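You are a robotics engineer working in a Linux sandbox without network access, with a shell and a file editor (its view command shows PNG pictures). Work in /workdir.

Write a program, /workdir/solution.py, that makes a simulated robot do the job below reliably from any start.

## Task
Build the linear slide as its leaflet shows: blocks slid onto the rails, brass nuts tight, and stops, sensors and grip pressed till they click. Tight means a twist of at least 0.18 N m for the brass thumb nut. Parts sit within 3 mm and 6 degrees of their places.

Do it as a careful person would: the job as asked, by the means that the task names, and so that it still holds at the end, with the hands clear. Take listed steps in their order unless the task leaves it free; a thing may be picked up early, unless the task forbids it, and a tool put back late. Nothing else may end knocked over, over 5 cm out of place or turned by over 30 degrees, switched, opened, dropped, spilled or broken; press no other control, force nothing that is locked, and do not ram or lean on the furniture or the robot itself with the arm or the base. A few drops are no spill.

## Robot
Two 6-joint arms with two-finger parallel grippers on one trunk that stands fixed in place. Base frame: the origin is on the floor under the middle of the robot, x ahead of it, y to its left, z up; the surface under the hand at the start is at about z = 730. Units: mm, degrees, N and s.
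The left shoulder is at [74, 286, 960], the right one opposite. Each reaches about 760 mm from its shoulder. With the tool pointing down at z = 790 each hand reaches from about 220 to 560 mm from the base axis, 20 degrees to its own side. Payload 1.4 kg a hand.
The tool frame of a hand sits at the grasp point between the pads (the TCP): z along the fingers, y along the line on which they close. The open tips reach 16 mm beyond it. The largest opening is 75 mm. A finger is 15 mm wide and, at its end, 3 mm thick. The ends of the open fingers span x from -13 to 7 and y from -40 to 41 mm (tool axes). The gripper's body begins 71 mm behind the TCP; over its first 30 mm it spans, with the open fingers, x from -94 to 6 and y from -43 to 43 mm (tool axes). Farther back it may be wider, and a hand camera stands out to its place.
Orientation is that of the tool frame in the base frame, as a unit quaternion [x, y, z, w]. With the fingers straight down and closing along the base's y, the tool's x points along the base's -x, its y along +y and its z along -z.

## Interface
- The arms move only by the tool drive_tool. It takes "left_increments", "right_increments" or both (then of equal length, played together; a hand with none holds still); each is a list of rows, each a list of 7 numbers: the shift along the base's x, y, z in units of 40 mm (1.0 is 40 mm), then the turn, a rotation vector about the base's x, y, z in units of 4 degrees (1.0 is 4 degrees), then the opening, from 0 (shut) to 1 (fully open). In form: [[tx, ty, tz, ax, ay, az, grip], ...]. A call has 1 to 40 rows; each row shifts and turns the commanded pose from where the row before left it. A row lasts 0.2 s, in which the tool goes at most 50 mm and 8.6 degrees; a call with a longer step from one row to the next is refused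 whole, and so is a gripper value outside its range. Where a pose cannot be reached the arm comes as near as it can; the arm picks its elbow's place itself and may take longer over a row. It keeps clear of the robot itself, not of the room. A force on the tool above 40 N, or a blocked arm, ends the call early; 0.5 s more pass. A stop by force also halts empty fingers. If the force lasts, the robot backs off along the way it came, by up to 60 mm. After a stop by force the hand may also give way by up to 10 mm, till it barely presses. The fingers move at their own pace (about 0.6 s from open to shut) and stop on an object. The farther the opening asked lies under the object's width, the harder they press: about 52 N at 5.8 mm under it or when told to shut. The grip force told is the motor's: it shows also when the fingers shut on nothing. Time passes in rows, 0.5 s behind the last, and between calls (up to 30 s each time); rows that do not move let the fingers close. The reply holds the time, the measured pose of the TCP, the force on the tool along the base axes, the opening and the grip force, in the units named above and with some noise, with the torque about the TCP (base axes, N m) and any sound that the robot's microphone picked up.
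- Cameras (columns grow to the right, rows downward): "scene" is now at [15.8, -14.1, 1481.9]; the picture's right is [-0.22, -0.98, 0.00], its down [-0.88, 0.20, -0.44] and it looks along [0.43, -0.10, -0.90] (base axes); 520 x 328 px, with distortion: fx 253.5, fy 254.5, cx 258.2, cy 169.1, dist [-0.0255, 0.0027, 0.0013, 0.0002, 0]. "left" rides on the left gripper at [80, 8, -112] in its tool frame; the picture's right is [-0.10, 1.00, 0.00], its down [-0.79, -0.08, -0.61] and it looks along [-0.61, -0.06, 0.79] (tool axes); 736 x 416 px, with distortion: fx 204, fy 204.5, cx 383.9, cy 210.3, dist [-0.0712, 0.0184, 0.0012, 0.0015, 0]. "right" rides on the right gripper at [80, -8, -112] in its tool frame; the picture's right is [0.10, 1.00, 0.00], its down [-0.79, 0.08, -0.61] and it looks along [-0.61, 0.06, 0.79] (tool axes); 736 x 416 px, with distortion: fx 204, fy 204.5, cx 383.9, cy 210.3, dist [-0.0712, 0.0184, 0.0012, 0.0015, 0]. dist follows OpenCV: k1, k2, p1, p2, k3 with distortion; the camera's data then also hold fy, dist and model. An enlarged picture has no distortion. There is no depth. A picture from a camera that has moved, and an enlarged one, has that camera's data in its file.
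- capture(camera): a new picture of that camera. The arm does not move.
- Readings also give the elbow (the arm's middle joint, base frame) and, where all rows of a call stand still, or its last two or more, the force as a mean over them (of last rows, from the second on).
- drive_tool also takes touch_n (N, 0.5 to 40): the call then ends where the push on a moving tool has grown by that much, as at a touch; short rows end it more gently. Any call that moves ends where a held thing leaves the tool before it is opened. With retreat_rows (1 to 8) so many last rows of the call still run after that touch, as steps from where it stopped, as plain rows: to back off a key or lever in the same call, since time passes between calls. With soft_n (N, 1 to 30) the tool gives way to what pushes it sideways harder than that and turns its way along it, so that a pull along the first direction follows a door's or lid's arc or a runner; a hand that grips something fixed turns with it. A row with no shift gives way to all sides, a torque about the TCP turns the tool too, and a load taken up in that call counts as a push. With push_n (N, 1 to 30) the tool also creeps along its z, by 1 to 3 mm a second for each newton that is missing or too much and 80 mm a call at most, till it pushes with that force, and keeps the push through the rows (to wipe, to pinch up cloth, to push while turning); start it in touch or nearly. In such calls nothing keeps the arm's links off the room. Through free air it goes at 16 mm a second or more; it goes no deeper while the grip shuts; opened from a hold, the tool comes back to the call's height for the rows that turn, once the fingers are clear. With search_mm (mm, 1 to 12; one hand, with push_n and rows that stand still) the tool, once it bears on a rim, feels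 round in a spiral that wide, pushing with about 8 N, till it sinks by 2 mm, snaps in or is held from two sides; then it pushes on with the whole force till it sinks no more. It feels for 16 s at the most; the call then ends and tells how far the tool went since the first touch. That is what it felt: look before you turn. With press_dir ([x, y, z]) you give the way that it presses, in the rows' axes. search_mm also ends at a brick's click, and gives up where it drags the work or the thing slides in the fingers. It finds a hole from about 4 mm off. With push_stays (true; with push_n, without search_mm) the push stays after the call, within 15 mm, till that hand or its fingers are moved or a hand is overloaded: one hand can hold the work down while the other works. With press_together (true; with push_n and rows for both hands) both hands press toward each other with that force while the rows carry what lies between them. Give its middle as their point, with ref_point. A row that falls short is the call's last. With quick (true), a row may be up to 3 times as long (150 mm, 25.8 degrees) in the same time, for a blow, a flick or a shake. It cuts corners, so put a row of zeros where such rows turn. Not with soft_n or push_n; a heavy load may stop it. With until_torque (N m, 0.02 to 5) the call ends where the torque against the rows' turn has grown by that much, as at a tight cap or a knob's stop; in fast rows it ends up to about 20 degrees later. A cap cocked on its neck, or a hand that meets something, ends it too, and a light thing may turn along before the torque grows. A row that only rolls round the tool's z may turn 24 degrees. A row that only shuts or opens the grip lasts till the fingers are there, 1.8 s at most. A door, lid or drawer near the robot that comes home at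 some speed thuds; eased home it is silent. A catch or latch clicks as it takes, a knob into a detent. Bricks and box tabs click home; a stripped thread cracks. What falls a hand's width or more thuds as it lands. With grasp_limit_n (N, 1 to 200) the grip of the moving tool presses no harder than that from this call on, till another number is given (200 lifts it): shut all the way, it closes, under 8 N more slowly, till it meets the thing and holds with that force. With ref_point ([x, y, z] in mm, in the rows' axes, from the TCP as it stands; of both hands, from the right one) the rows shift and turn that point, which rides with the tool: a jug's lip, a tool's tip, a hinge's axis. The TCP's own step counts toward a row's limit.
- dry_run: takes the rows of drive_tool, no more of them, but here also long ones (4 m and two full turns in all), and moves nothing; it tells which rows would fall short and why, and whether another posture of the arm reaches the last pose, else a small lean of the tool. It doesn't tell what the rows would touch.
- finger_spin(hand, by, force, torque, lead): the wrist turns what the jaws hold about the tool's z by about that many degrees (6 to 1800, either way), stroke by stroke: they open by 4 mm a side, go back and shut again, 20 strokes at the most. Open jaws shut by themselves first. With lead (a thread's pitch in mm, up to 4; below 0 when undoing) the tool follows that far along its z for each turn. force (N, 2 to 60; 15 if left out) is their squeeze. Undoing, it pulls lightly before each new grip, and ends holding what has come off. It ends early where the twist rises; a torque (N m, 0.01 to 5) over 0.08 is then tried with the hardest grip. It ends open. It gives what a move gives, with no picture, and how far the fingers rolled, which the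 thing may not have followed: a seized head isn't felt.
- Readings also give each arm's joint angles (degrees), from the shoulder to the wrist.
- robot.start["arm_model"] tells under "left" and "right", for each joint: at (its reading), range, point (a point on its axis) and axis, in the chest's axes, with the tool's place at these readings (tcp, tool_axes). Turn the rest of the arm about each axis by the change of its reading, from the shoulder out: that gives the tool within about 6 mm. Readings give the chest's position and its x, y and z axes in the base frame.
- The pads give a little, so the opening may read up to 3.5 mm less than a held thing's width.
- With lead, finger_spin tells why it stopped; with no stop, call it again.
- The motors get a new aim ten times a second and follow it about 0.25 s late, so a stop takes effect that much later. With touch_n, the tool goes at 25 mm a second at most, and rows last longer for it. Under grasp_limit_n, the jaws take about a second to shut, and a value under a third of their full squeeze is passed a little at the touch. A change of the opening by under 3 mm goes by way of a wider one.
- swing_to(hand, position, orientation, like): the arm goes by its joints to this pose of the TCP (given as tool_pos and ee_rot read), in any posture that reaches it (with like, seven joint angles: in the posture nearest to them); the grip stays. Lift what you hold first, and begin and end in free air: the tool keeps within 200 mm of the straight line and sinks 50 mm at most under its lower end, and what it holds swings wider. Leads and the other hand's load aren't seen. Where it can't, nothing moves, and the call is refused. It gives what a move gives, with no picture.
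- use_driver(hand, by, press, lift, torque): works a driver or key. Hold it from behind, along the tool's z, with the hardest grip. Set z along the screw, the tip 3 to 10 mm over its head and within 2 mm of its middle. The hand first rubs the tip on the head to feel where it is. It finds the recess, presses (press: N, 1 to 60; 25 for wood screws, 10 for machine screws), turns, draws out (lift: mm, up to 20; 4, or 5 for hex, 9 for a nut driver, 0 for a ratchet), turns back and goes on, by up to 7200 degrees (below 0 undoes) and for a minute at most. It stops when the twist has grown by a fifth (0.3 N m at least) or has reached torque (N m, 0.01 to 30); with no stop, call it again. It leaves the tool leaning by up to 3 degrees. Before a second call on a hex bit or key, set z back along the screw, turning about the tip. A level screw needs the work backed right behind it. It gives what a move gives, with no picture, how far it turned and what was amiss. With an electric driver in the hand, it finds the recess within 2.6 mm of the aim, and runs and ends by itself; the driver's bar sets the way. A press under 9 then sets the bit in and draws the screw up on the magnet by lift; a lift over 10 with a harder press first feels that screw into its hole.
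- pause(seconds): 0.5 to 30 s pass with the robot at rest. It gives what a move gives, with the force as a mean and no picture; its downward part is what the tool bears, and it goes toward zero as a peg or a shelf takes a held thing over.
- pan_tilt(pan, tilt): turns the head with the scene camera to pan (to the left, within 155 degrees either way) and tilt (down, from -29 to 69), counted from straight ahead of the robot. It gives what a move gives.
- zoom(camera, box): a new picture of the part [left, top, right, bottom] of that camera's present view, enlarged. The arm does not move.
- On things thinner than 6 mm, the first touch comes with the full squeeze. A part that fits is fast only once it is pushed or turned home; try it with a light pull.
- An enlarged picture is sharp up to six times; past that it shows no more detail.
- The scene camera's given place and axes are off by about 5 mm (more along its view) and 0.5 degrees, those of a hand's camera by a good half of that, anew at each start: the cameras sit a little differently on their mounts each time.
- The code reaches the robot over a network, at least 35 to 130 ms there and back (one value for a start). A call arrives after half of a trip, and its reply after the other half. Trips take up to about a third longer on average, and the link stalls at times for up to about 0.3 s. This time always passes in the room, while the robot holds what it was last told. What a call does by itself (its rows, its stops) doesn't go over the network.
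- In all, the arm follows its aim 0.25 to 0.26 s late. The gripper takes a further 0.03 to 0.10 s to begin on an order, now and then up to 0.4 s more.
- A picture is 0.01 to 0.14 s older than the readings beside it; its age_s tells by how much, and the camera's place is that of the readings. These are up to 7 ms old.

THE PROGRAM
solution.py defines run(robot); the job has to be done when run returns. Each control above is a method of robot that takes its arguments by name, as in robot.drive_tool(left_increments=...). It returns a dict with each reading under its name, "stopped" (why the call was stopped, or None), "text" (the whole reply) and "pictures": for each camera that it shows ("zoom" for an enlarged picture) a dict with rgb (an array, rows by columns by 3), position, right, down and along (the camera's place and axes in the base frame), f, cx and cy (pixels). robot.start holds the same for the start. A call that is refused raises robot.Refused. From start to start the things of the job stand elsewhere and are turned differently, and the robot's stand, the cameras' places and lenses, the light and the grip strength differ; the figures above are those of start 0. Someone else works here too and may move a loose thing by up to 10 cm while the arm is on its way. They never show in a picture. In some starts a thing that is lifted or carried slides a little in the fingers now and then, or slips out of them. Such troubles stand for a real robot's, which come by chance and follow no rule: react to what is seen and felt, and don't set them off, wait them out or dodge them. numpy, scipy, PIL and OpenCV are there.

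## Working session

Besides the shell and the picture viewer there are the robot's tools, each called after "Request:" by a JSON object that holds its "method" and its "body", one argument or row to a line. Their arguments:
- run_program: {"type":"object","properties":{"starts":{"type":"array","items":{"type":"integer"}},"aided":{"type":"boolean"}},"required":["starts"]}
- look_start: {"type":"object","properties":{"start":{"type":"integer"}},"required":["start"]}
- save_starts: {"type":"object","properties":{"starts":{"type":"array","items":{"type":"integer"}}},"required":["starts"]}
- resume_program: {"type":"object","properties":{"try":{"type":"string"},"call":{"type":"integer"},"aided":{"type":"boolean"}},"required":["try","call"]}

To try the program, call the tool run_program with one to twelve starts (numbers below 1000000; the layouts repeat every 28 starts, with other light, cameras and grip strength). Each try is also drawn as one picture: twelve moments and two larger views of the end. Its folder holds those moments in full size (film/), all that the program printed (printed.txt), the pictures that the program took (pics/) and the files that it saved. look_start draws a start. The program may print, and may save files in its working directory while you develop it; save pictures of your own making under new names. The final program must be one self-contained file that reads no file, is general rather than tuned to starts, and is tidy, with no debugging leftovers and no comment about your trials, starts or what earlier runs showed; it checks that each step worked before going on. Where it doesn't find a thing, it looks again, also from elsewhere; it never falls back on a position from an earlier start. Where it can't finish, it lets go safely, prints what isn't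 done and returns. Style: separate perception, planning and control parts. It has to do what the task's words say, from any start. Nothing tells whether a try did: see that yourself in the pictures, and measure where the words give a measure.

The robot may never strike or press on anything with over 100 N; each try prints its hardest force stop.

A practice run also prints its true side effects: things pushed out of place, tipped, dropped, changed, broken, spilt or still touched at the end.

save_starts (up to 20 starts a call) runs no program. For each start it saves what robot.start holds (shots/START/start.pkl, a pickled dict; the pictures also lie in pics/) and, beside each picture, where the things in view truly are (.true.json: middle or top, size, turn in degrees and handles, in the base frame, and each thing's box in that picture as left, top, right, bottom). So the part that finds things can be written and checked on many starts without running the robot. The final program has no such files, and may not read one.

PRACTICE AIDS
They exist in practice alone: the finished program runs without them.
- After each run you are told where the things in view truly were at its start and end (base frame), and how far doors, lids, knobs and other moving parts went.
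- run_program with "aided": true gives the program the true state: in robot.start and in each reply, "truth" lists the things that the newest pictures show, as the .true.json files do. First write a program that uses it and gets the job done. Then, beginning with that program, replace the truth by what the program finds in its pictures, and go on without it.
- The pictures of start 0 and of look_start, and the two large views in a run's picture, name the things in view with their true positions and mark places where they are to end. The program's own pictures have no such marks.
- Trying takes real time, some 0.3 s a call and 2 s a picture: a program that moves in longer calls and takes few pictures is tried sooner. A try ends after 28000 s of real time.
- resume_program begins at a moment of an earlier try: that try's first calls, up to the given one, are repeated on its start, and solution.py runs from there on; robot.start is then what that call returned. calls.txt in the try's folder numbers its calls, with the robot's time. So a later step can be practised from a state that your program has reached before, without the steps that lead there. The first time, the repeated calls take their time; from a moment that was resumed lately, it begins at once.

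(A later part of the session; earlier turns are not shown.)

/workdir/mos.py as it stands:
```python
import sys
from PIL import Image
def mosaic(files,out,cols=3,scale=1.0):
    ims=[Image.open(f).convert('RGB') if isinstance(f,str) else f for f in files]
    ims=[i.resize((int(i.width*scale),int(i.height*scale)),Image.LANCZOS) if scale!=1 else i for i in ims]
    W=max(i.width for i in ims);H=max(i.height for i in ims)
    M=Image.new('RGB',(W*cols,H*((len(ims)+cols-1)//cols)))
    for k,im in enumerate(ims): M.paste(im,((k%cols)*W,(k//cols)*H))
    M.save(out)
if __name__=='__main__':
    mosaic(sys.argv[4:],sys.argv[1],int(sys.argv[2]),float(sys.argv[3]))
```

```bash
cd /workdir && cat src/p8_skills.py src/p9_job.py
```

```text
# ---------------------------------------------------------------------------------------------------
# Control: handling parts
# ---------------------------------------------------------------------------------------------------

class Hands:
    """The skills of the two arms. One arm works at a time while the other is parked."""

    def __init__(self, robot, world, eyes):
        self.world, self.eyes = world, eyes
        self.arms = [Arm(robot, hand) for hand in HANDS]
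        self.planner = Planner(world, self.arms)

    def park(self, arm):
        goal = pose((200, arm.side * 550, 1000), tool_rotation(arm.side * 30 * DEG))
        if apart(arm.pose, goal) > 60:
            arm.follow(self.planner.route(arm, goal, arm.width), pace=45)

    def travel(self, arm, goal, opening=None):
        for other in self.arms:
            if other is not arm:
                self.park(other)
        arm.follow(self.planner.route(arm, goal, opening or 0), pace=28 if arm.held else 42, opening=opening)

    def lift_off(self, arm, part):
        arm.glide(raised(arm.pose, max(part.top + 12 - apply(arm.pose, TIP)[2], 12)), free=False)

    def pick(self, leg):
        arm, part = leg.arm, leg.part
        part.pose = leg.start
        opening = self.planner.opening(part.pose @ leg.grasp, leg.hold.width, part)
        rise = part.top - apply(part.pose @ leg.grasp, TIP)[2] + 6
        self.travel(arm, raised(part.pose @ leg.grasp, rise + 24), opening)
        for height, across, level in ((rise, 1.8, 4), (0, 1.0, 1.5)):
            if not self.eyes.spot(arm, part) or apart(part.pose, leg.start) > 12:
                raise Misplaced(f"the {part.kind.name} is not where it was seen")
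            arm.settle(raised(part.pose @ leg.grasp, height), across, level)
        if self.eyes.spot(arm, part):
            arm.settle(part.pose @ leg.grasp, 1.0, 1.8)
        arm.set_fingers(0)
        note(" closed", arm.width, leg.hold.width)  # dev
        if not max(leg.hold.width - 5, 1.5) < arm.width < leg.hold.width + 2.5:
            arm.set_fingers(opening)
            self.lift_off(arm, part)
            raise Misplaced(f"the fingers did not close on the {part.kind.name} as they should")
        planned = inv(leg.grasp)
        offset = twist_between(pose(PINCH), inv(arm.pose) @ part.pose @ leg.grasp @ pose(PINCH))
        arm.held, arm.in_hand = part, motion_about(PINCH, offset * (1, 0, 1, 0, 1, 0)) @ planned
        arm.glide(raised(arm.pose, 28), free=False)

    def let_go(self, arm):
        part, arm.held = arm.held, None
        arm.set_fingers(self.planner.opening(arm.pose, arm.width + 1, part))
        self.lift_off(arm, part)

    def offer(self, arm, mouth, bearings, fine=True):
        """Holds the part just over the pose that mouth() gives, so that it will sink right onto it."""
        part = arm.held

        def over(height):
            way = arm.sinking_way(arm.in_hand[:3, 3])
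            return shifted(mouth(), way * height / way[2]) @ inv(arm.in_hand)

        def look():
            view = self.eyes.look(arm, mouth()[:3, 3], 90 + part.kind.size * 0.6)
            if not (bearings(arm, view) & self.eyes.see_held(arm, view)):
                view = self.eyes.look(arm)
                bearings(arm, view)
                self.eyes.see_held(arm, view)

        high = raised(mouth() @ inv(arm.in_hand), 20)
        if apart(arm.pose, high) < 25:
            arm.glide(high, free=False)
        else:
            self.travel(arm, high)
        look()
        arm.glide(over(6))
        if not fine:
            return
        look()
        reach = part.kind.size * 0.3 * bool(part.kind.folds)
        for _ in range(12):
            at = arm.in_hand[:3, 3]
            way, miss = arm.sinking_way(at), twist_between(part.pose, mouth())
            height, across = -miss[2], norm(miss[:3] - way * miss[2] / way[2])
            note(" offer", miss[:3], miss[3:] / DEG, "across %.2f" % across)  # dev
            if across > 6 or norm(miss[3:5]) * max(part.kind.size, 80) > 4.5:
                arm.glide(over(8), free=False)
            elif not 1.5 < height < 9:
                arm.trim(arm.shoulder_step(height - 4.5))
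            elif across + abs(miss[5]) * reach > 0.55 + reach / 200:
                arm.trim(arm.wrist_step(miss, at, way, reach > 0))
            else:
                break

    def set_down(self, arm, at, fine=False):
        """Puts the held part down on the level ground under a pose."""
        part = arm.held
        at = raised(at, self.world.ground(at[:3, 3]) - apply(at, part.shape.corners)[:, 2].min())
        self.offer(arm, lambda: at, self.eyes.see_slide, fine)
        arm.dip(part.pose[2, 3] - at[2, 3] + 2)
        note(" down", twist_between(at, part.pose)[:3])  # dev
        self.let_go(arm)
        part.pose = settled(part, self.world)

    def insert(self, arm, seat, depth, bearings):
        """Lowers the held part by depth onto its pins or into its hole; seat() gives the pose in which it ends."""
        part = arm.held

        def left():
            return part.pose[2, 3] - seat()[2, 3]

        for _ in range(5):
            self.offer(arm, lambda: raised(seat(), depth), bearings)
            arm.clicked = False
            arm.dip(left() - depth + 5)
            note(" dipped", twist_between(raised(seat(), depth), part.pose)[:3])  # dev
            arm.glide(raised(arm.pose, -left() - 1), pace=6.0, free=False)
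            for wiggle in (0, 2):
                note(" sunk", twist_between(seat(), part.pose)[:3], wiggle)  # dev
                if arm.clicked or not 2 < left() < depth - 1.5:
                    break
                arm.press(6, wiggle * DEG)
            view = self.eyes.look(arm, part.pose[:3, 3], 90 + part.kind.size * 0.6)
            bearings(arm, view)
            self.eyes.see_held(arm, view)
            miss = twist_between(seat(), part.pose)
            note(" in", miss[:3], miss[3:] / DEG)  # dev
            if miss[2] < max(depth - 5, depth / 2) and norm(miss[:2]) < 3 and norm(miss[3:5]) < 8 * DEG:
                return
            arm.glide(raised(arm.pose, depth - miss[2] + 10), free=False)
        raise Trouble(f"the {part.kind.name} does not go in")

    def click(self, arm):
        """Presses harder and harder until a click is heard."""
        for force in (10, 15, 20):
            if not arm.clicked:
                arm.press(force)
                note(" pressed", force, arm.clicked, apply(arm.pose, PINCH))  # dev
        return arm.clicked

    def press_home(self, part):
        """Presses on top of a part with the shut fingertips; tells whether it clicked."""
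        top = np.r_[part.middle[:2], part.top]
        arm, tool = required(self.planner.toucher(top + 3 * UP, without=part), f"press on the {part.kind.name}")
        self.travel(arm, raised(tool, 18), 0)
        self.eyes.see_slide(arm, self.eyes.look(arm, top, 140))
        arm.settle(tool, 1.5, 2.5)
        arm.clicked = False
        arm.dip(apply(arm.pose, TIP)[2] - top[2] + 1)
        clicked = self.click(arm)
        self.lift_off(arm, part)
        return arm, clicked

    def push(self, part, shift, opening, depths, see, fine=False):
        """Pushes a part along with the fingertips; see(arm) looks where it is."""
        arm, tool = required(self.planner.pusher(part, shift, opening, depths), f"push the {part.kind.name}")
        behind, goal, way = inv(part.pose) @ tool, part.middle + shift, unit(shift)
        self.travel(arm, raised(tool, part.top + 15 - apply(tool, TIP)[2]), opening)
        if not see(arm):
            raise Misplaced(f"the {part.kind.name} is not where it was seen")
        arm.settle(raised(part.pose @ behind, max(depths) + 3), 2, 4)
        arm.settle(part.pose @ behind, 1.5, 1.5)

        def gap():
            steps = np.arange(-160, 40, 0.5)
            tools = np.array([shifted(arm.pose, way * step) for step in steps])
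            return steps[np.argmax(part.gaps(tools, gripper_balls(round(arm.width))) < 0)]

        arm.glide(shifted(part.pose @ behind, way * (max(gap(), 0) + (goal - part.middle) @ way)), pace=8.0, free=False)
        part.pose = shifted(part.pose, -way * min(gap(), 0))
        note(" pushed", goal - part.middle, "tip z", apply(arm.pose, TIP)[2] - part.pose[2, 3])  # dev
        for _ in range(5 if fine else 0):
            by = (goal - part.middle) @ way if see(arm) else 0
            if not 0.6 < by < 20:
                break
            by, before = by * 0.85, apply(arm.pose, TIP)
            arm.trim(arm.wrist_step(np.r_[way * by, 0, 0, 0], TIP, UP, False), loaded=True)
            part.pose = shifted(part.pose, way * max((apply(arm.pose, TIP) - before) @ way, 0))
        arm.glide(shifted(arm.pose, 6 * UP - 10 * way), free=False)
        self.lift_off(arm, part)
        if not see(arm):
            raise Misplaced(f"the {part.kind.name} did not go where it was pushed")

    def slide(self, part, hold, x):
        """Takes a block by its stud or the table by its post and slides it to a place along the rails."""
        bed = self.world.bed.pose
        headings, opening = yaw_of(bed) + np.array([-90, 90]) * DEG, hold.width + 14
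        arm, tool = required(self.planner.toucher(apply(part.pose, hold.centre), opening, PINCH, headings, part),
                             f"reach the {part.kind.name}")
        grasp = inv(part.pose) @ tool

        def left():
            self.eyes.see_runners(arm, self.eyes.look(arm, part.middle, 150))
            note(" slide", x - apply(inv(bed), part.middle)[0])  # dev
            return x - apply(inv(bed), part.middle)[0]

        self.travel(arm, raised(tool, 32), opening)
        for attempt in range(4):
            by = left()
            if abs(by) < 0.6:
                break
            arm.settle(shifted(part.pose @ grasp, bed[:3, 0] * np.clip(by, -3, 3)), 0.7, 3)
            goal = shifted(arm.pose, bed[:3, 0] * (x - apply(inv(bed) @ arm.pose, PINCH)[0]))
            arm.set_fingers(0)
            arm.settle(goal, 0.5, 4, free=False)
            self.world.run_along(part, apply(inv(bed) @ arm.pose, PINCH)[0])
            arm.set_fingers(opening)
        self.lift_off(arm, part)

    def screw(self, nut):
        """Turns a nut down its stud, stroke by stroke, until it is tight."""
        arm, lean, first, last = required(self.planner.strokes(nut), "turn the nut")
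        hold = NUT.holds[0]
        opening = hold.width + 9
        note("strokes", arm.hand, lean / DEG, first / DEG, last / DEG)  # dev

        def arc(start, end):
            centre = apply(nut.pose, hold.centre)
            return [pose(centre, tool_rotation(heading, lean)) @ pose(-PINCH) for heading in np.linspace(start, end, 24)]

        def see():
            view = self.eyes.look(arm, nut.middle, 110)
            self.eyes.see_slide(arm, view)
            seen = self.eyes.measure(arm, view, nut, slack((0.3, 0.3, 2), (1, 1, 0)))
            if seen is not None:
                nut.pose = raised(nut.pose, seen[2, 3] - nut.pose[2, 3])
            return nut.pose[2, 3] - self.world.ground(nut.middle)

        self.travel(arm, raised(arc(first, last)[0], 25), opening)
        see()
        turned = 0
        while turned < 14 * 360 * DEG:
            arm.settle(arc(first, last)[0], 1.2, 2)
            gap = see()
            arm.set_fingers(0, grasp_limit_n=18)
            arm.follow([arm.calibration.joints(T) for T in arc(first, last)], 20, free=False, force=(0, 0, -2))
            turned += first - last
            lag = arm.kinematics.inverse(arm.command)[0] - arm.q
            note(" stroke", "%.0f gap %.2f" % (turned / DEG, gap), lag / DEG, arm.width, arm.robot.last[arm.hand + "_ft_torque"])  # dev
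            arm.set_fingers(opening, grasp_limit_n=200)
            if gap < 0.7 and lag[5] < -2.2 * DEG:
                break
            arm.follow([arm.calibration.joints(T) for T in arc(last, first)], 20)
        self.lift_off(arm, nut)
        return arm


# ---------------------------------------------------------------------------------------------------
# The job
# ---------------------------------------------------------------------------------------------------

class Site:
    """The place of a part in the bed's frame, and how far the part is lowered onto what holds it there."""

    def __init__(self, kind, x, y, z, depth):
        self.kind, self.place, self.depth = kind, np.array([x, y, z]), depth
        self.part, self.done = None, False

    def pose(self, world):
        """The place as it is now: those on the carriage move with the blocks."""
        rides = self.kind in (TABLE, NUT, GRIP)
        offset = np.mean([world.along(block) for block in world.fitted(BLOCK)]) if rides else 0
        return world.bed.pose @ pose(self.place + (offset, 0, 0))


def leaflet():
    """The steps of the leaflet in their order, each with its sites."""
    table = BED_TOP + RIDE + BLOCK_HEIGHT
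    return [("rails", [Site(RAIL, 0, b * RAIL_Y, BED_TOP, 11) for b in SIGNS]),
            ("blocks", [Site(BLOCK, a * BLOCK_X, b * RAIL_Y, BED_TOP + RIDE, 0) for a, b in CORNERS]),
            ("stops", [Site(STOP, a * STOP_X, b * RAIL_Y, BED_TOP + RAIL_HEIGHT - PIN_LENGTH, PIN_LENGTH)
                       for a, b in CORNERS]),
            ("table", [Site(TABLE, 0, 0, table, 20)]),
            ("nuts", [Site(NUT, a * BLOCK_X, b * RAIL_Y, table + 16, 4) for a, b in CORNERS]),
            ("grip", [Site(GRIP, 0, 0, table + 22, 14)]),
            ("sensors", [Site(BLUE, -50, 73, BED_TOP, 8), Site(YELLOW, 50, 73, BED_TOP, 8)]),
            ("scale bar", [Site(BAR, 0, -73, BED_TOP, 11)])]


class Job:
    def __init__(self, robot):
        self.robot, self.world = robot, World()
        self.eyes = Eyes(robot, self.world)
        self.hands = Hands(robot, self.world, self.eyes)
        self.steps = leaflet()

    def take_stock(self):
        """Finds the bed and the parts, and lets each hand take its bearings."""
        world, eyes, hands = self.world, self.eyes, self.hands
        for arm in hands.arms:
            hands.park(arm)
            eyes.find_fingers(arm)
        for pan, tilt in ((0, 58), (0, 48), (20, 58), (-20, 58)):
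            if world.bed is None:
                eyes.survey(pan, tilt)
        required(world.bed, "find the bed")
        for arm in hands.arms:
            for x, y, z, lean in ((280, 230, 900, -15), (330, 150, 920, 0), (380, 200, 880, 15)):
                hands.travel(arm, pose((x, y * arm.side, z), tool_rotation(0, lean * DEG)))
                if eyes.orient(arm):
                    break
            else:
                raise Trouble(f"the {arm.hand} hand's camera does not find the work")
            eyes.search(arm, eyes.look(arm))

    def look_for(self, kind):
        """Looks for missing parts of a kind from the head, and then from both hands along the mat."""
        world, hands = self.world, self.hands
        for arm in hands.arms:
            hands.park(arm)
        self.eyes.survey()
        for (x, y, lean), arm in itertools.product(((280, 230, -15), (280, 40, -15), (420, 330, 20), (400, 60, 10)),
                                                   hands.arms):
            if world.missing(kind):
                hands.travel(arm, pose((x, y * arm.side, 890), tool_rotation(0, lean * DEG)), FULL_OPENING)
                self.eyes.search(arm, self.eyes.look(arm))

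    def look_again(self, arm, part):
        """Forgets a part that is not where it should be, and looks for it."""
        self.world.parts.remove(part)
        arm.glide(raised(arm.pose, 45), pace=25)
        self.eyes.search(arm, self.eyes.look(arm, part.middle, 260))
        if self.world.missing(part.kind):
            self.look_for(part.kind)

    def bring(self, site):
        """Carries a part to its site, or on a leg of its way there."""
        world, hands = self.world, self.hands
        if not world.loose(site.kind):
            self.look_for(site.kind)
        parts = required(world.loose(site.kind), f"find a {site.kind.name}")
        goal = site.pose(world)
        if site.kind is BLOCK:
            goal = world.bed.pose @ pose((math.copysign(ENTRY_X, site.place[0]), site.place[1], BED_TOP))
        leg = hands.planner.next_leg(parts, goal)
        if leg is None:
            self.free_up(max(parts, key=lambda part: part.middle[0]))
            return
        arm, part, turn = leg.arm, leg.part, inv(goal) @ leg.end
        note("LEG", brief(part), arm.hand, leg.role, "cost %.1f" % leg.cost, "hold", leg.hold.centre, leg.hold.axis, "head %.0f %.0f lean %.0f %.0f" % (*[heading_of(T @ leg.grasp) / DEG for T in (leg.start, leg.end)], *[-math.asin((T @ leg.grasp)[2, 0]) / DEG for T in (leg.start, leg.end)]), leg.end[:3, 3])  # dev
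        try:
            hands.pick(leg)
            if leg.role == "holder":
                hole = inv(world.holder.pose) @ leg.end
                hands.insert(arm, lambda: world.holder.pose @ hole, PIN_LENGTH, self.eyes.see_holder)
                hands.let_go(arm)
                part.pose = world.holder.pose @ hole
            elif leg.role == "ground" or site.kind is BLOCK:
                hands.set_down(arm, leg.end, fine=leg.role == "site")
            else:
                hands.insert(arm, lambda: site.pose(world) @ turn, site.depth, self.eyes.see_slide)
            if leg.role == "site":
                self.fasten(arm, part, site)
        except (Misplaced, Slipped) as trouble:
            note("TROUBLE", trouble)  # dev
            arm.held, part.fitted = None, False
            self.look_again(min(hands.arms, key=lambda a: norm(a.pose[:3, 3] - part.middle)), part)
        except Trouble as trouble:
            note("TROUBLE", trouble)  # dev
            if arm.held is not None:
                hands.set_down(arm, leg.start)
            raise

    def free_up(self, part):
        """Rakes a part that lies too near to the robot to be taken."""
        if part.middle[0] > 250:
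            raise Trouble(f"no way to bring the {part.kind.name} to its place")
        way = part.pose[:3, 1] * np.sign(part.pose[0, 1]) if part.kind.size > 100 else np.array([1.0, 0, 0])
        self.hands.push(part, way * 55, 45 if part.kind.size > 100 else 12, (4, 7, 10),
                        lambda arm: self.eyes.spot(arm, part))

    def fasten(self, arm, part, site):
        """Does what a part needs once it has been brought to its site, and checks that it sits there."""
        world, hands = self.world, self.hands
        if part.kind is BLOCK:
            self.slide_on(part, site)
        else:
            needs_click = part.kind in (STOP, GRIP, BLUE, YELLOW) and not hands.click(arm)
            hands.let_go(arm)
            part.pose, part.fitted = site.pose(world), True
            if needs_click:
                arm, clicked = hands.press_home(part)
                note("press_home", clicked)  # dev
            if part.kind is NUT:
                arm = hands.screw(part)
            view = self.eyes.look(arm, part.middle, 90 + part.kind.size * 0.6)
            part.fitted = False
            self.eyes.see_slide(arm, view)
            seen = self.eyes.measure(arm, view, part, slack(1.5, (1.5, 1.5, 1.5 * bool(part.kind.folds))))
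            if seen is None:
                raise Misplaced(f"the {part.kind.name} is not in its place")
        site.part, site.done, part.fitted = part, True, True

    def slide_on(self, block, site):
        """Pushes a block from the end of its rail to its place."""
        world, eyes = self.world, self.eyes

        def see(arm):
            view = eyes.look(arm, block.middle, 150)
            eyes.see_slide(arm, view)
            seen = eyes.measure(arm, view, block, slack((6, 2, 1), (0.5, 1, 4), world.bed.pose))
            block.pose = block.pose if seen is None else seen
            note(" block", (inv(world.bed.pose) @ block.pose)[:3, 3], wrap(yaw_of(inv(world.bed.pose) @ block.pose), math.pi) / DEG)  # dev
            return seen is not None and abs(apply(inv(world.bed.pose), block.middle)[1] - site.place[1]) < 3.5

        for _ in range(3):
            by = site.place[0] - world.along(block)
            if abs(by) < 15:
                block.pose = shifted(site.pose(world), -by * world.bed.pose[:3, 0])
                return
            self.hands.push(block, world.bed.pose[:3, 0] * by, 0, (5.5,), see, fine=True)
        raise Misplaced("the block does not run onto its rail")

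    def line_up_blocks(self, sites):
        for site in sites:
            if abs(self.world.along(site.part) - site.place[0]) > 0.9:
                self.hands.slide(site.part, BLOCK.holds[2], site.place[0])

    def build(self):
        if self.world.bed is None:
            self.take_stock()
        bed = self.world.bed.pose
        for name, sites in self.steps:
            for site in sorted(sites, key=lambda site: -apply(bed, site.place) @ (1, 0.01, 0)):
                for _ in range(12):
                    if not site.done:
                        dump("state", self)  # dev
                        note("SITE", site.kind.name, site.place)  # dev
                        self.bring(site)
                required(site.done, f"fit the {site.kind.name}")
            if name == "blocks" and not self.world.fitted(STOP):
                self.line_up_blocks(sites)


def run(robot):
    job = Job(robot)
    try:
        job.build()
    except (Trouble, robot.Refused) as trouble:
        print("Stopped:", trouble)
```

```bash
cd /workdir && cat dev.py devrun.py ed.py show.py crop.py
```

```text
import json,pickle,sys,glob,os,time
from PIL import Image
for f in sorted(glob.glob('/workdir/src/p*.py')): exec(compile(open(f).read(),f,'exec'))
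np.set_printoptions(precision=2,suppress=True,linewidth=170)
def load_pic(png):
    d=json.load(open(png[:-4]+'.json')); d['rgb']=np.array(Image.open(png).convert('RGB')); return d
def save(im,name='m'): Image.fromarray(im).save(f'/workdir/tmp/{name}.png')
def overlay(v,bodies,others=(),k=1,im=None,col=(255,0,255),sp=4):
    if im is None: im=cv2.resize(v.rgb,None,fx=k,fy=k,interpolation=cv2.INTER_CUBIC)
    p,t,w=edge_samples(v,bodies,others,sp)
    for x,y in (v.project(p)+.5)*k-.5: cv2.circle(im,(int(round(x)),int(round(y))),0 if k==1 else 1,col,-1)
    return im
def brief(t): return '%s(%d,%d,%d|%d,%d|%.2f)'%(t.kind.name[:6],*t.middle,round(yaw_of(t.pose)/DEG),round(tilt_of(t.pose)/DEG),t.score)
def note(*a,level=0): print(*a)
def dump(*a): pass
"""dev wrapper: logs to a file, numbers the calls, saves states and views"""
import dev,pickle,time,traceback,os,io
import numpy as np
from PIL import Image
class Tap:
    def __init__(s,robot,n0=0): s._r=robot; s.start=robot.start; s.Refused=robot.Refused; s.n=n0; s.t=0; s.last=None
    def __getattr__(s,name):
        f=getattr(s._r,name)
        def g(**k):
            s.n+=1; r=f(**k); s.t=r.get('time',s.t); s.last=r
            if 'truth' in r and r['truth']: s.truth=r['truth']
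            if name not in('zoom','capture','dry_run'):
                extra=[l for l in r['text'].split('\n') if l and not l.startswith(('left_','right_','time','chest','head','truth'))]
                if extra: dev.note('   >',' / '.join(extra)[:300],level=2)
            return r
        return g
def fmt(a): return ' '.join('%.2f'%x if isinstance(x,float) else str(x) for x in a)
def statics():
    d={}
    for k in (dev.ROBOT,dev.BED,dev.HOLDER,*dev.PART_KINDS):
        d['k'+k.name]=k; d['s'+k.name]=k.shape
        for i,h in enumerate(k.holds): d['h%s%d'%(k.name,i)]=h
    return d
def put(obj,path):
    ids={id(v):k for k,v in statics().items()}
    class P(pickle.Pickler):
        def persistent_id(s,o): return 'robot' if isinstance(o,Tap) else ids.get(id(o))
    with open(path,'wb') as f: P(f).dump(obj)
def get(path,robot=None):
    d=statics(); d['robot']=robot
    class U(pickle.Unpickler):
        def persistent_load(s,k): return d[k]
    return U(open(path,'rb')).load()
def go(robot,main,n0=0):
    tap=Tap(robot,n0); log=open('log.txt','w'); t0=time.time(); os.makedirs('v',exist_ok=True)
    def note(*a,level=0): log.write('%d|%d %.0f %s\n'%(level,tap.n,tap.t,fmt(a))); log.flush()
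    def dump(tag,*a):
        if tag=='state': put(a[0],'v/state%04d.pkl'%tap.n); return
        view=a[0]; keep=view._slopes,view.rgb; view._slopes={}
        if tag=='survey': Image.fromarray(view.rgb).save('v/survey%04d.png'%tap.n)
        view.rgb=None
        put(a,'v/%04d_%s.pkl'%(tap.n,tag)); view._slopes,view.rgb=keep
    dev.note,dev.dump=note,dump
    try: main(tap)
    except Exception: s=traceback.format_exc(); note(s); print(s[-700:])
    print('calls',tap.n,'sim %.0f real %.0f'%(tap.t,time.time()-t0))
import glob
def rep(old,new,count=1):
    hits=[f for f in sorted(glob.glob('/workdir/src/p*.py')) if old in open(f).read()]
    n=sum(open(f).read().count(old) for f in hits)
    if n!=count: print('!!! %d matches for: %s'%(n,old[:70])); return
    for f in hits: s=open(f).read(); open(f,'w').write(s.replace(old,new))
def cut(start,end,new):
    hits=[f for f in sorted(glob.glob('/workdir/src/p*.py')) if start in open(f).read()]
    assert len(hits)==1,(start,hits); s=open(hits[0]).read(); assert s.count(start)==1,start
    a=s.index(start); b=s.index(end,a+len(start)) if end else len(s); open(hits[0],'w').write(s[:a]+new+s[b:])
"""show.py run_dir call... : overlays of the fits at these calls"""
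from dev import *
import devrun
from mos import mosaic
@functools.lru_cache(None)
def pics(d):
    P=sorted((int(os.path.basename(p).split('_')[0]),p) for p in glob.glob(d+'/pics/*.png')); P=[p for n,p in P if n]
    C=[int(l.split()[0]) for l in open(d+'/calls.txt') if l.split()[3] in('zoom','capture')]
    return dict(zip(C[::-1],P[::-1]))
def load(d,f):
    a=devrun.get(f); n=int(os.path.basename(f)[:4]); a[0].rgb=np.array(Image.open(pics(d)[n]).convert('RGB')); return a
if __name__=='__main__':
    d=glob.glob('runs/'+sys.argv[1])[0]; ims=[]
    for n in map(int,sys.argv[2:]):
        im=np.array(Image.open(pics(d)[n]).convert('RGB')); im=(255*(im/255.)**.7).astype(np.uint8)
        for f in glob.glob(d+'/v/%04d_*.pkl'%n):
            a=load(d,f)
            if len(a)>2: overlay(a[0],a[1],a[2]+[Body(gripper_shape(round(a[4])),a[3])],im=im,col=(0,255,255) if 'held' in f else (255,255,0) if 'meas' in f else (255,0,255))
        cv2.putText(im,str(n),(5,18),0,.6,(255,255,255),2); ims.append(Image.fromarray(im))
    mosaic(ims,'tmp/m.png',2 if len(ims)>1 else 1)
"""crop.py run n,x,y,half ... : enlarged crops with overlays"""
from show import *
d=glob.glob('runs/'+sys.argv[1])[0]; ims=[]
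for s in sys.argv[2:]:
    n,x,y,h=map(int,s.split(','));k=int(240/h)
    im=np.array(Image.open(pics(d)[n]).convert('RGB')); im=cv2.resize((255*(im/255.)**.7).astype(np.uint8),None,fx=k,fy=k,interpolation=cv2.INTER_CUBIC)
    for f in glob.glob(d+'/v/%04d_*.pkl'%n):
        a=load(d,f); overlay(a[0],a[1],a[2]+[Body(gripper_shape(round(a[4])),a[3])],k=k,im=im,sp=5,col=(0,255,255) if 'held' in f else (0,0,255) if 'meas' in f else (255,0,255))
        if x<0 and len(a[1])==1 and a[1][0].kind is not BED: x,y=a[0].project(a[1][0].middle).astype(int)
    ims.append(Image.fromarray(im).crop(((x-h)*k,(y-h)*k,(x+h)*k,(y+h)*k)))
mosaic(ims,'tmp/m.png',min(len(ims),3))
```

```bash
cd /workdir && ./L 015_start2 560 700 | cut -c1-200; echo; ./L 015_start12 60 100 | cut -c1-200; tail -12 runs/015_start12/log.txt | cut -c1-330
```

```text
560 920 stroke 2470 gap 7.95 [-0.24 1.5 0.0 0.5 -1.2 -0.6] 0.0 [0.03, -0.06, 0.0]
564 929 settle [0.37 -0.72 -0.4] 2
565 929 see bed 7 0.90 197 [-0.15 0.1 0.4] [-0.0 -0.0 0.0] chi 1
565 929 see table 6 0.63 472 [0.18 0.5 -0.2] [0.0 0.0 -0.0] chi 2
565 929 measure nut 0.34 117 [0. -0.01 -0.] [0.1 0.0 0.]
567 937 stroke 2600 gap 7.95 [-0.22 1.2 -0.7 0.4 -2.0 -0.6] 0.0 [0.01, 0.0, 0.0]
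571 947 settle [0.27 -0.46 0.1] 2
572 947 see bed 7 0.90 195 [0.17 -0.1 0.4] [-0.0 -0.0 0.0] chi 1
572 947 see table 6 0.64 478 [0.07 -0.0 -0.1] [0.0 0.0 -0.0] chi 1
572 947 measure nut 0.38 118 [0. -0.01 -0.3] [-0.0 -0.1 -0.]
574 955 stroke 2730 gap 7.95 [-0.27 0.9 0.0 -0.0 -2.2 -0.4] 0.0 [0.02, 0.0, 0.0]
580 966 settle [0.58 -0.9 0.49] 4
581 966 see bed 7 0.89 195 [0.12 -0.0 0.3] [-0.0 -0.0 0.0] chi 0
581 966 see table 6 0.65 471 [0.08 0.4 -0.3] [0.0 0.0 -0.1] chi 3
581 966 measure nut 0.34 116 [-0.01 0.0 -0.6] [-0.0 0.0 0.]
583 974 stroke 2860 gap 7.94 [-0.13 1.6 -0.0 0.4 -1.4 -0.2] 0.0 [0.03, -0.05, 0.0]
586 982 settle [-0.19 -0.23 -0.8] 1
587 982 see bed 7 0.91 188 [-0.68 -0.6 0.1] [-0.1 0.0 0.0] chi 1
587 982 see table 6 0.63 469 [0.07 0.2 -0.2] [0.0 0.0 -0.1] chi 2
587 982 measure nut 0.34 119 [0.03 -0. 3.5] [-0.0 -0.0 -0.]
589 990 stroke 2990 gap 7.94 [-0.28 1.4 -0.9 0.4 -2.0 -0.5] 0.0 [0.02, 0.0, 0.0]
593 999 settle [0.41 0.3 0.48] 2
594 999 see bed 7 0.88 197 [0.07 0.3 0.3] [-0.0 -0.0 0.0] chi 1
594 999 see table 6 0.65 473 [0.1 -0.02 -0.2] [0.0 0.0 -0.0] chi 2
594 999 measure nut 0.36 114 [-0.03 0.0 -0.5] [0. -0.1 -0.]
596 1007 stroke 3120 gap 7.94 [-0.21 1.2 -0.2 -0.3 -1.9 -0.6] 0.0 [0.03, -0.02, 0.0]
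599 1015 settle [-0.64 -0.46 0.] 1
600 1015 see bed 7 0.88 191 [0.08 -0.2 0.4] [-0.1 -0.0 0.0] chi 1
600 1015 see table 6 0.63 474 [0.07 0.2 -0.4] [0.1 0.0 -0.1] chi 3
600 1015 measure nut 0.34 117 [-0.01 0. -0.7] [-0.0 -0.0 0.]
602 1024 stroke 3250 gap 7.94 [-0.23 1.0 -0.0 -0.1 -2.3 -0.3] 0.0 [0.07, -0.05, 0.0]
606 1033 settle [0.07 0.55 0.4] 2
607 1033 see bed 7 0.88 197 [-0.29 0.2 0.2] [-0.0 -0.0 0.0] chi 1
607 1033 see table 6 0.64 472 [-0.11 -0.0 -0.1] [0.0 0.0 -0.1] chi 1
607 1033 measure nut 0.39 116 [-0.01 0.0 -0.3] [-0.0 -0. 0.]
608 1036 TROUBLE the left arm was stopped: stopped in row 2 (left hand): the held thing left the tool; the commanded pose is now the measured one

60 80 offer [-1.87 1.21 -3.3] [-0.0 -0.2 0.1] across 0.68
61 81 offer [-0.44 -0.33 -3.3] [-0.4 -0.5 0.0] across 1.46
62 82 offer [-1.19 0.85 -3.3] [-0.1 -0.4 0.1] across 0.32
63 84 dipped [-0.35 -0.17 -1.4]
64 86 sunk [0.42 -0.64 0.9] 0
65 86 see bed 2 0.97 516 [0.6 -0.61 0.1] [-0.1 -0.0 0.0] chi 1
65 86 held rail 0.99 194 [-0.02 -0.0 0.0] [0.0 -0.1 -0.]
65 86 in [0.21 -0.4 0.8] [0.29 0.8 -0.1]
68 89 see bed 2 0.97 523 [-0.92 0.0 -0.0] [0.0 0.1 -0.0] chi 2
68 89 measure rail 0.99 241 [0.15 -0.3 0.3] [-0.0 0.2 -0.1]
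68 89 SITE block [-28.2 36. 16.]
68 89 LEG block(547,-116,741|62,0|0.95) left site cost 6.5 hold [0. 0. 33.] y head -43 -15 lean 40 40 [549.26 258.07 744.]
70 92 see block 1 0.91 318 [0.18 -1.6 3.4] [-0.5 -0.2 0.6] chi 4
71 94 settle [-0.6 0.19 -2.05] 1
72 94 see block 1 0.91 307 [-0.35 -1.6 0.7] [-0.0 -0.0 0.0] chi 1
75 98 settle [0.9 0.01 -0.21] 3
76 98 see block 1 0.92 263 [-0.21 -0.8 1.6] [-0.1 -0.1 0.1] chi 5
76 98 settle [0.37 -0.85 1.4] 0
77 100 closed 4.90 5.60
78 102 TROUBLE the left arm was stopped: stopped in row 6 (left hand): the arm was blocked; the commanded pose is now the measured one
80 104 see bed 3 0.73 73 [-0.71 1.5 -0.1] [0.0 0.0 0.2] chi 2
80 104 held block 0.91 196 [0.93 0.0 -0.0] [-0.1 0.0 0.3]
82 107 down [-0.82 0.44 0.9]
2|79 104    > left joints allow a turn about the tool's z of: [110.0, -120.0] / stops so far: 1
1|79 104 follow l run [ 0.17 -0.68  0.   -1.42 -0.3  -0.82] miss [-0.13 -0.43  0.01 -0.21  0.09  0.16] lead [ 0.46 -1.75 -0.03 -0.97 -0.72 -0.82] q [-41.82  60.46 -28.22 -79.21  -1.4   -1.1 ] 12.00 False block
0|80 104   see bed 3 0.73 73 [-0.71  1.5  -0.18] [0.07 0.09 0.25] chi 2
0|80 104   held block 0.91 196 [ 0.93  0.03 -0.04] [-0.18  0.07  0.34]
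2|81 106    > left joints allow a turn about the tool's z of: [120.0, -120.0] / stops so far: 1
1|81 106 follow l run [ 0.    1.55 -0.36 -1.72 -0.11  0.4 ] miss [ 0.2   0.28 -0.37 -0.09 -0.06 -0.  ] lead [ 0.02  1.49 -1.   -0.97 -0.72  0.78] q [-41.99  61.78 -28.28 -80.87  -1.4   -0.71] 12.00 True block
2|82 107    > left joints allow a turn about the tool's z of: [120.0, -120.0] / stops so far: 1
1|82 107 follow l run [0.   1.09 0.   0.   0.   0.  ] miss [ 0.05  0.19  0.13  0.02  0.01 -0.02] lead [ 0.02  1.56 -0.09 -0.05 -0.04 -0.02] q [-42.05  62.67 -28.41 -80.89  -1.4   -0.69] 4.00 False block
0|82 107  down [-0.82  0.44  0.98]
2|83 109    > left joints allow a turn about the tool's z of: [120.0, -120.0] / stops so far: 1
2|84 110    > left joints allow a turn about the tool's z of: [120.0, -120.0] / stops so far: 1
1|84 110 follow l run [ 0.   -2.53 -1.33  3.85  0.    0.  ] miss [-0.02 -0.45  0.46  0.26  0.02  0.12] lead [ 0.02 -1.72 -1.09  0.9  -0.04 -0.02] q [-42.05  60.52 -30.3  -77.1   -1.42  -0.8 ] 12.00 False None
```

```bash
cd /workdir && tail -14 runs/015_start2/log.txt | cut -c1-330; ls runs/015_start2 runs/015_start2/v | grep -v '^0' 
```

```text
0|602 1024  stroke 3250 gap 7.94 [-0.23  1.09 -0.07 -0.18 -2.33 -0.39] 0.00 [0.07, -0.05, 0.05]
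2|603 1025    > left joints allow a turn about the tool's z of: [40.0, -190.0]
2|604 1030    > left joints allow a turn about the tool's z of: [190.0, -50.0]
1|604 1030 follow l run [-13.41  14.25 -29.79  37.87  64.79 135.94] miss [ 0.   -0.12  0.34 -0.4  -0.07 -0.15] lead [-0.74  1.59 -1.05  0.95  1.17  1.32] q [-40.22  58.35 -30.77 -38.48  31.6   65.18] 20 True None
2|605 1031    > left joints allow a turn about the tool's z of: [190.0, -50.0]
1|605 1031 trim l [ 0.    0.    0.   -0.09 -0.82 -0.18] [-0.15  0.09 -0.07  0.1  -0.21  0.2 ] [-0.48  0.   -0.84  0.    0.    0.  ]
2|606 1033    > left joints allow a turn about the tool's z of: [190.0, -50.0]
1|606 1033 trim l [ 0.    0.    0.    0.04 -0.5   0.09] [-0.16  0.06 -0.09  0.17  0.29  0.1 ] [-0.15  0.   -0.07  0.   -0.21  0.  ]
0|606 1033  settle [0.07 0.55 0.46] 2
0|607 1033   see bed 7 0.88 197 [-0.29  0.23  0.28] [-0.03 -0.01  0.06] chi 1
0|607 1033   see table 6 0.64 472 [-0.11 -0.05 -0.13] [ 0.04  0.03 -0.1 ] chi 1
0|607 1033   measure nut 0.39 116 [-0.01  0.01 -0.34] [-0.03 -0.    0.  ]
2|608 1036    > left joints allow a turn about the tool's z of: [190.0, -50.0] / stopped in row 2 (left hand): the held thing left the tool; the commanded pose is now the measured one
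0|608 1036 TROUBLE the left arm was stopped: stopped in row 2 (left hand): the held thing left the tool; the commanded pose is now the measured one
runs/015_start2:
calls.txt
film
film.png
log.txt
pics
printed.txt
solution.py
v

runs/015_start2/v:
state0022.pkl
state0069.pkl
state0092.pkl
state0127.pkl
state0166.pkl
state0201.pkl
state0262.pkl
state0290.pkl
state0320.pkl
state0349.pkl
state0372.pkl
state0395.pkl
survey0015.png
```

```bash
cd /workdir && ./L 015_start2 372 440 | cut -c1-200; grep -E '^[12]\|(77|78) ' runs/015_start12/log.txt | cut -c1-300
```

```text
372 522 see bed 6 0.93 388 [-0.31 0.3 -0.3] [0.0 0.1 0.0] chi 1
372 522 measure stop 0.99 79 [-0.54 -0.8 0.5] [-0.3 0.1 0.]
372 522 SITE table [0. 0. 38.]
372 522 LEG table(484,253,734|5,0|0.97) left site cost 0.5 hold [0. 0. 24.] y head 20 -75 lean 20 20 [460.34 -25.85 768.]
375 530 see table 1 0.98 523 [-0.07 2.8 -0.3] [0.2 0.0 -0.0] chi 3
376 532 settle [-0.07 0.79 1.5] 1
377 532 see table 1 0.98 470 [0.04 0.2 0.0] [0.1 -0.0 -0.0] chi 1
378 534 settle [-0.29 0.77 0.1] 1
379 534 see table 1 0.97 422 [0.04 0.6 -0.0] [0.1 -0.0 0.1] chi 0
381 537 settle [0.05 0.07 0.1] 2
382 538 closed 13.30 14
385 544 see bed 7 0.95 292 [-0.59 -0.4 0.0] [-0.0 0.0 -0.0] chi 0
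385 544 held table 0.98 383 [-0.38 -0.0 -0.3] [0.4 -0.1 -0.1]
387 546 see bed 7 0.92 314 [-0.31 -0.0 0.0] [-0.0 0.1 0.0] chi 1
387 546 held table 0.99 364 [-0.01 -0.0 0.0] [-0.0 0.0 -0.0]
387 546 offer [-3.06 1.22 -7.1] [-0.1 -0.0 -0.0] across 1.20
388 548 offer [-2.4 0.76 -7.6] [-0.19 -0.2 -0.0] across 0.88
389 549 offer [-2.35 1.69 -7.6] [0.0 -0.2 0.0] across 0.35
390 551 dipped [-0.52 0.81 -3.1]
391 553 sunk [0.74 -0.08 1.8] 0
392 553 see bed 7 0.87 506 [0.19 -0.0 0.0] [-0.0 0.1 -0.] chi 1
392 553 held table 0.95 284 [0.09 0.0 -0.2] [0. -0. 0.0]
392 553 in [0.97 -0.12 1.7] [0.5 0.8 -0.0]
395 556 see bed 7 0.90 515 [-0.4 -0.02 0.1] [-0.0 0.1 0.0] chi 1
395 556 measure table 0.96 357 [0.91 -0.2 0.4] [-0.1 -0. -0.0]
395 556 SITE nut [-28.2 36. 54.]
395 556 LEG nut(237,-149,737|0,0|0.86) left site cost 0.6 hold [0. 0. 11.] y head -75 -30 lean 20 20 [496.55 2.08 784.]
397 560 see nut 1 0.82 188 [-1.08 -4.5 0.2] [-0.1 -0.0 -0.0] chi 2
399 563 settle [-0.51 0.94 -3.1] 2
400 563 see nut 1 0.81 187 [0.13 -0.3 0.6] [-0.0 -0.0 0.] chi 1
401 565 settle [-0.54 0.01 -1.0] 1
402 565 see nut 1 0.79 180 [0.6 0.01 0.0] [-0.0 -0.0 0.0] chi 0
402 565 settle [-0.07 0.08 -1.0] 0
403 566 closed 24.70 25.50
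406 573 see bed 7 0.97 365 [-1.96 -1.3 0.3] [0. 0.2 -0.2] chi 6
406 573 see table 5 0.83 438 [0.4 -0.39 0.2] [-0. -0. -0.] chi 10
406 573 held nut 0.93 107 [-0.41 -0.1 -0.1] [0.0 -0.5 -0.0]
408 574 see bed 7 0.96 376 [0.79 1.2 0.2] [0.0 0.1 0.1] chi 5
408 574 see table 5 0.78 440 [0.44 0.1 0.0] [-0.0 -0.0 -0.0] chi 7
408 574 held nut 0.93 102 [-0.14 -0.0 0.1] [0.0 -0.0 -0.0]
408 574 offer [-3.68 1.93 -6.8] [0.2 0.3 -0.1] across 1.94
409 576 offer [0.21 -0.67 -6.2] [-0.2 -0.4 -0.0] across 2.65
410 577 offer [-1.25 1.18 -6.9] [0.2 -0.2 0.0] across 0.63
411 578 offer [-2.35 1.24 -7.0] [0.2 0. -0.0] across 0.44
412 580 dipped [-0.12 0.53 -2.1]
413 582 sunk [-0.26 0.44 1.7] 0
414 582 see bed 7 0.97 373 [-0.22 1.2 -0.4] [0.1 0.2 0.1] chi 5
414 582 see table 5 0.79 404 [0.3 -0. -0.2] [-0.02 -0.0 -0.0] chi 3
414 582 held nut 0.92 101 [-0.08 -0.0 0.1] [0.0 -0.0 -0.0]
414 582 in [0.01 -1. 2.3] [0.04 0.7 -0.]
417 585 see bed 7 0.97 372 [0.13 -0.2 1.0] [-0.0 0.0 0.0] chi 3
417 585 see table 5 0.78 429 [0.22 -0.0 -0.1] [-0.0 -0.0 -0.0] chi 2
417 585 held nut 0.95 106 [-0.16 -0.0 0.2] [0.0 -0.0 -0.0]
419 586 see bed 7 0.97 370 [-0.31 0.5 -0.1] [0.0 0.1 0.0] chi 3
419 586 see table 5 0.79 406 [0.22 -0.0 -0.2] [-0.0 -0.0 -0.0] chi 2
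419 586 held nut 0.95 102 [-0.14 -0.0 0.1] [-0.0 -0.1 0.0]
419 586 offer [-0.92 0.48 -2.8] [0.0 -0.1 -0.0] across 0.14
420 588 dipped [-0.49 0.46 -1.9]
421 590 sunk [-0.55 0.45 1.8] 0
422 590 see bed 7 0.97 376 [-0.28 -0.1 0.0] [0.0 0.1 0.0] chi 2
422 590 see table 5 0.77 404 [0.21 -0.0 -0.1] [-0.0 -0.0 -0.0] chi 1
422 590 held nut 0.94 100 [-0.19 -0.0 0.2] [-0.0 -0.1 0.]
422 590 in [-0.01 0.28 1.8] [0.1 0.4 0.0]
424 593 strokes left 35.00 30.00 -100.00
426 596 see bed 7 0.89 223 [0.02 -0.0 0.8] [-0.0 -0.0 -0.1] chi 2
426 596 see table 6 0.59 489 [0.55 0. -0.5] [0.0 -0.0 0.0] chi 5
426 596 measure nut 0.22 130 [0.04 -0.0 2.9] [0.1 -0.1 -0.]
427 598 settle [-0.81 0.43 0.1] 1
428 598 see bed 7 0.84 188 [-0.44 0.0 0.3] [-0.0 0.0 -0.0] chi 1
428 598 see table 6 0.63 473 [0.29 0.1 -0.3] [-0. -0.0 0.0] chi 2
428 598 measure nut 0.36 114 [-0.01 -0.0 -1.0] [0.0 -0.1 0.]
430 607 stroke 130 gap 7.96 [0.48 1.3 -0.1 0.7 -1.0 -0.9] 4.8 [0.03, -0.03, 0.0]
434 616 settle [-0.35 -0.04 -1.7] 2
435 616 see bed 7 0.85 196 [0.16 0.2 1.0] [-0.0 -0.0 -0.0] chi 2
435 616 see table 6 0.61 477 [0.17 0.0 -0.2] [0.0 -0.0 -0.0] chi 1
435 616 measure nut 0.34 117 [0. -0.02 -0.8] [0.1 -0.0 0.]
437 624 stroke 260 gap 7.96 [0.14 1.3 0.0 0.3 -1.5 -0.8] 0.0 [0.02, -0.05, 0.0]
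2|77 100    > left joints allow a turn about the tool's z of: [120.0, -120.0]
2|78 102    > left joints allow a turn about the tool's z of: [120.0, -120.0] / stops so far: 1 / stopped in row 6 (left hand): the arm was blocked; the commanded pose is now the measured one
```

```bash
cd /workdir && export OMP_NUM_THREADS=1 && python show.py 015_start2 406 422 426 428
```

```text
(no output)
```

View /workdir/tmp/m.png

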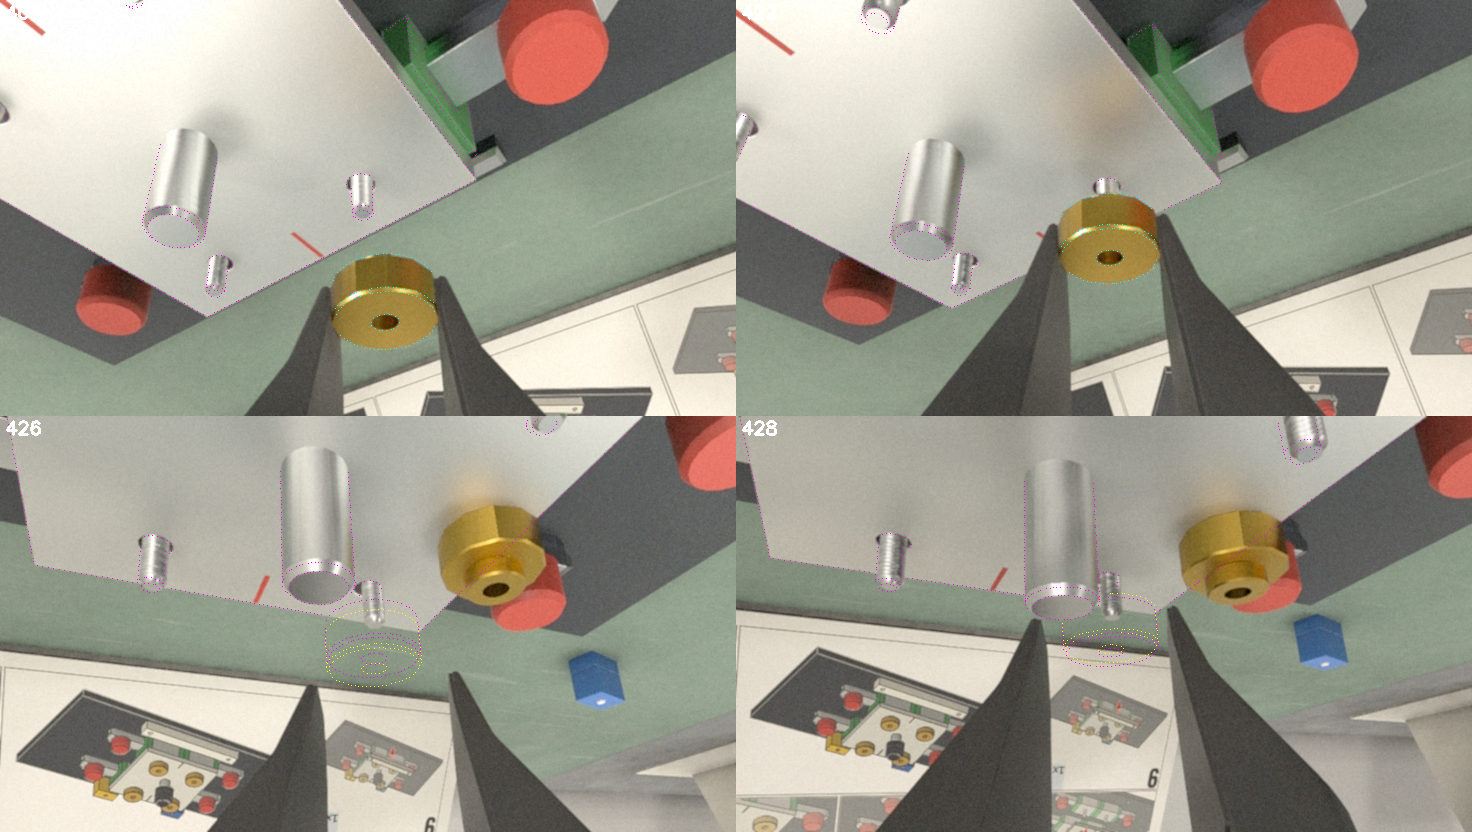

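```bash
cd /workdir && cat c5.py && cat exp.py | head -30 && cat runs/015_start2/printed.txt && tail -3 runs/015_start2/calls.txt | cut -c1-200
```

```text
from fitdims import *
import show,devrun,inspect,random
def collect(dirs,kind,tags=('see','held','measure'),n=24):
    G=[]
    F=[(d,f) for d in dirs for f in sorted(glob.glob(d+'/v/0*_*.pkl')+glob.glob(d+'/v/1*_*.pkl')) if f.split('_')[-1][:-4] in tags]
    random.seed(0);random.shuffle(F)
    for d,f in F:
        a=devrun.get(f)
        if a[1][0].kind is kind and len(a[1])<12:
            a=show.load(d,f);t=a[1][0]
            G.append(dict(views=[(a[0],0,a[1][1:]+a[2]+[Body(gripper_shape(round(a[4])),a[3],1.5)])],at=t.pose,about=t.middle,cov=slack(2,1),f=f))
            if len(G)>=n: break
    return G
def go(dirs,kind,fn,fixed,**k):
    sp=inspect.signature(fn).parameters;names=[n for n in sp if n not in fixed];p0=[sp[n].default for n in names]
    G=collect(dirs,kind,**k)
    p,sd=fit_dims(G,lambda p,_:fn(**dict(zip(names,p))),p0,[1.5]*len(p0),(6,5,4,3,2.5,2,2))
    print(kind.name,' '.join('%s %.2f>%.2f(%.2f)'%x for x in zip(names,p0,p,sd)))
K=dict(bed=(BED,bed_shape,()),rail=(RAIL,rail_shape,()),block=(BLOCK,block_shape,('length',)),stop=(STOP,stop_shape,('top',)),table=(TABLE,table_shape,('length',)),nut=(NUT,nut_shape,('radius',)),grip=(GRIP,grip_shape,('radius',)),blue=(BLUE,sensor_shape,('length',)),yellow=(YELLOW,sensor_shape,('length',)),bar=(BAR,bar_shape,('length',)))
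if __name__=='__main__':
    for n in sys.argv[2:]: go(glob.glob('runs/'+sys.argv[1]),*K[n])
from dev import *
class Rig:
    def __init__(s,robot):
        s.robot=robot; s.log=[]; s.last=robot.start; s.K={h:Kinematics(h) for h in HANDS}
        s.cmd={h:s.T(h) for h in HANDS}; s.g={h:1 for h in HANDS}; s.f=open('log.txt','w')
    def p(s,*a): print(*a,file=s.f,flush=True)
    def T(s,h): return pose(s.last[h+'_tool_pos'],quat_matrix(s.last[h+'_ee_rot']))
    def q(s,h): return s.K[h].from_readings(s.last[h+'_joint angles'])
    def call(s,name,tag=None,**k):
        r=getattr(s.robot,name)(**k); s.log.append((name,k,r,tag))
        if 'left_tool_pos' in r: s.last=r
        return r
    def rows(s,h,T,step=30,turn=7):
        d=twist_between(s.cmd[h],T); n=int(max(1,np.ceil(norm(d[:3])/step),np.ceil(norm(d[3:])/DEG/turn)))
        s.cmd[h]=T
        return [[*(d[:3]/40/n),*(d[3:]/DEG/4/n),s.g[h]]]*n
    def go(s,h,T,still=1,step=30,**k):
        return s.call('drive_tool',**{h+'_increments':s.rows(h,T,step)+[[0]*6+[s.g[h]]]*still},**k)
    def done(s): pickle.dump((s.robot.start,s.log),open('log.pkl','wb'))
Stopped: the left arm was stopped: stopped in row 2 (left hand): the held thing left the tool; the commanded pose is now the measured one
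calls 608 sim 1036 real 770
606 1032.7 s drive_tool
607 1032.8 s zoom
608 1036.0 s drive_tool
```

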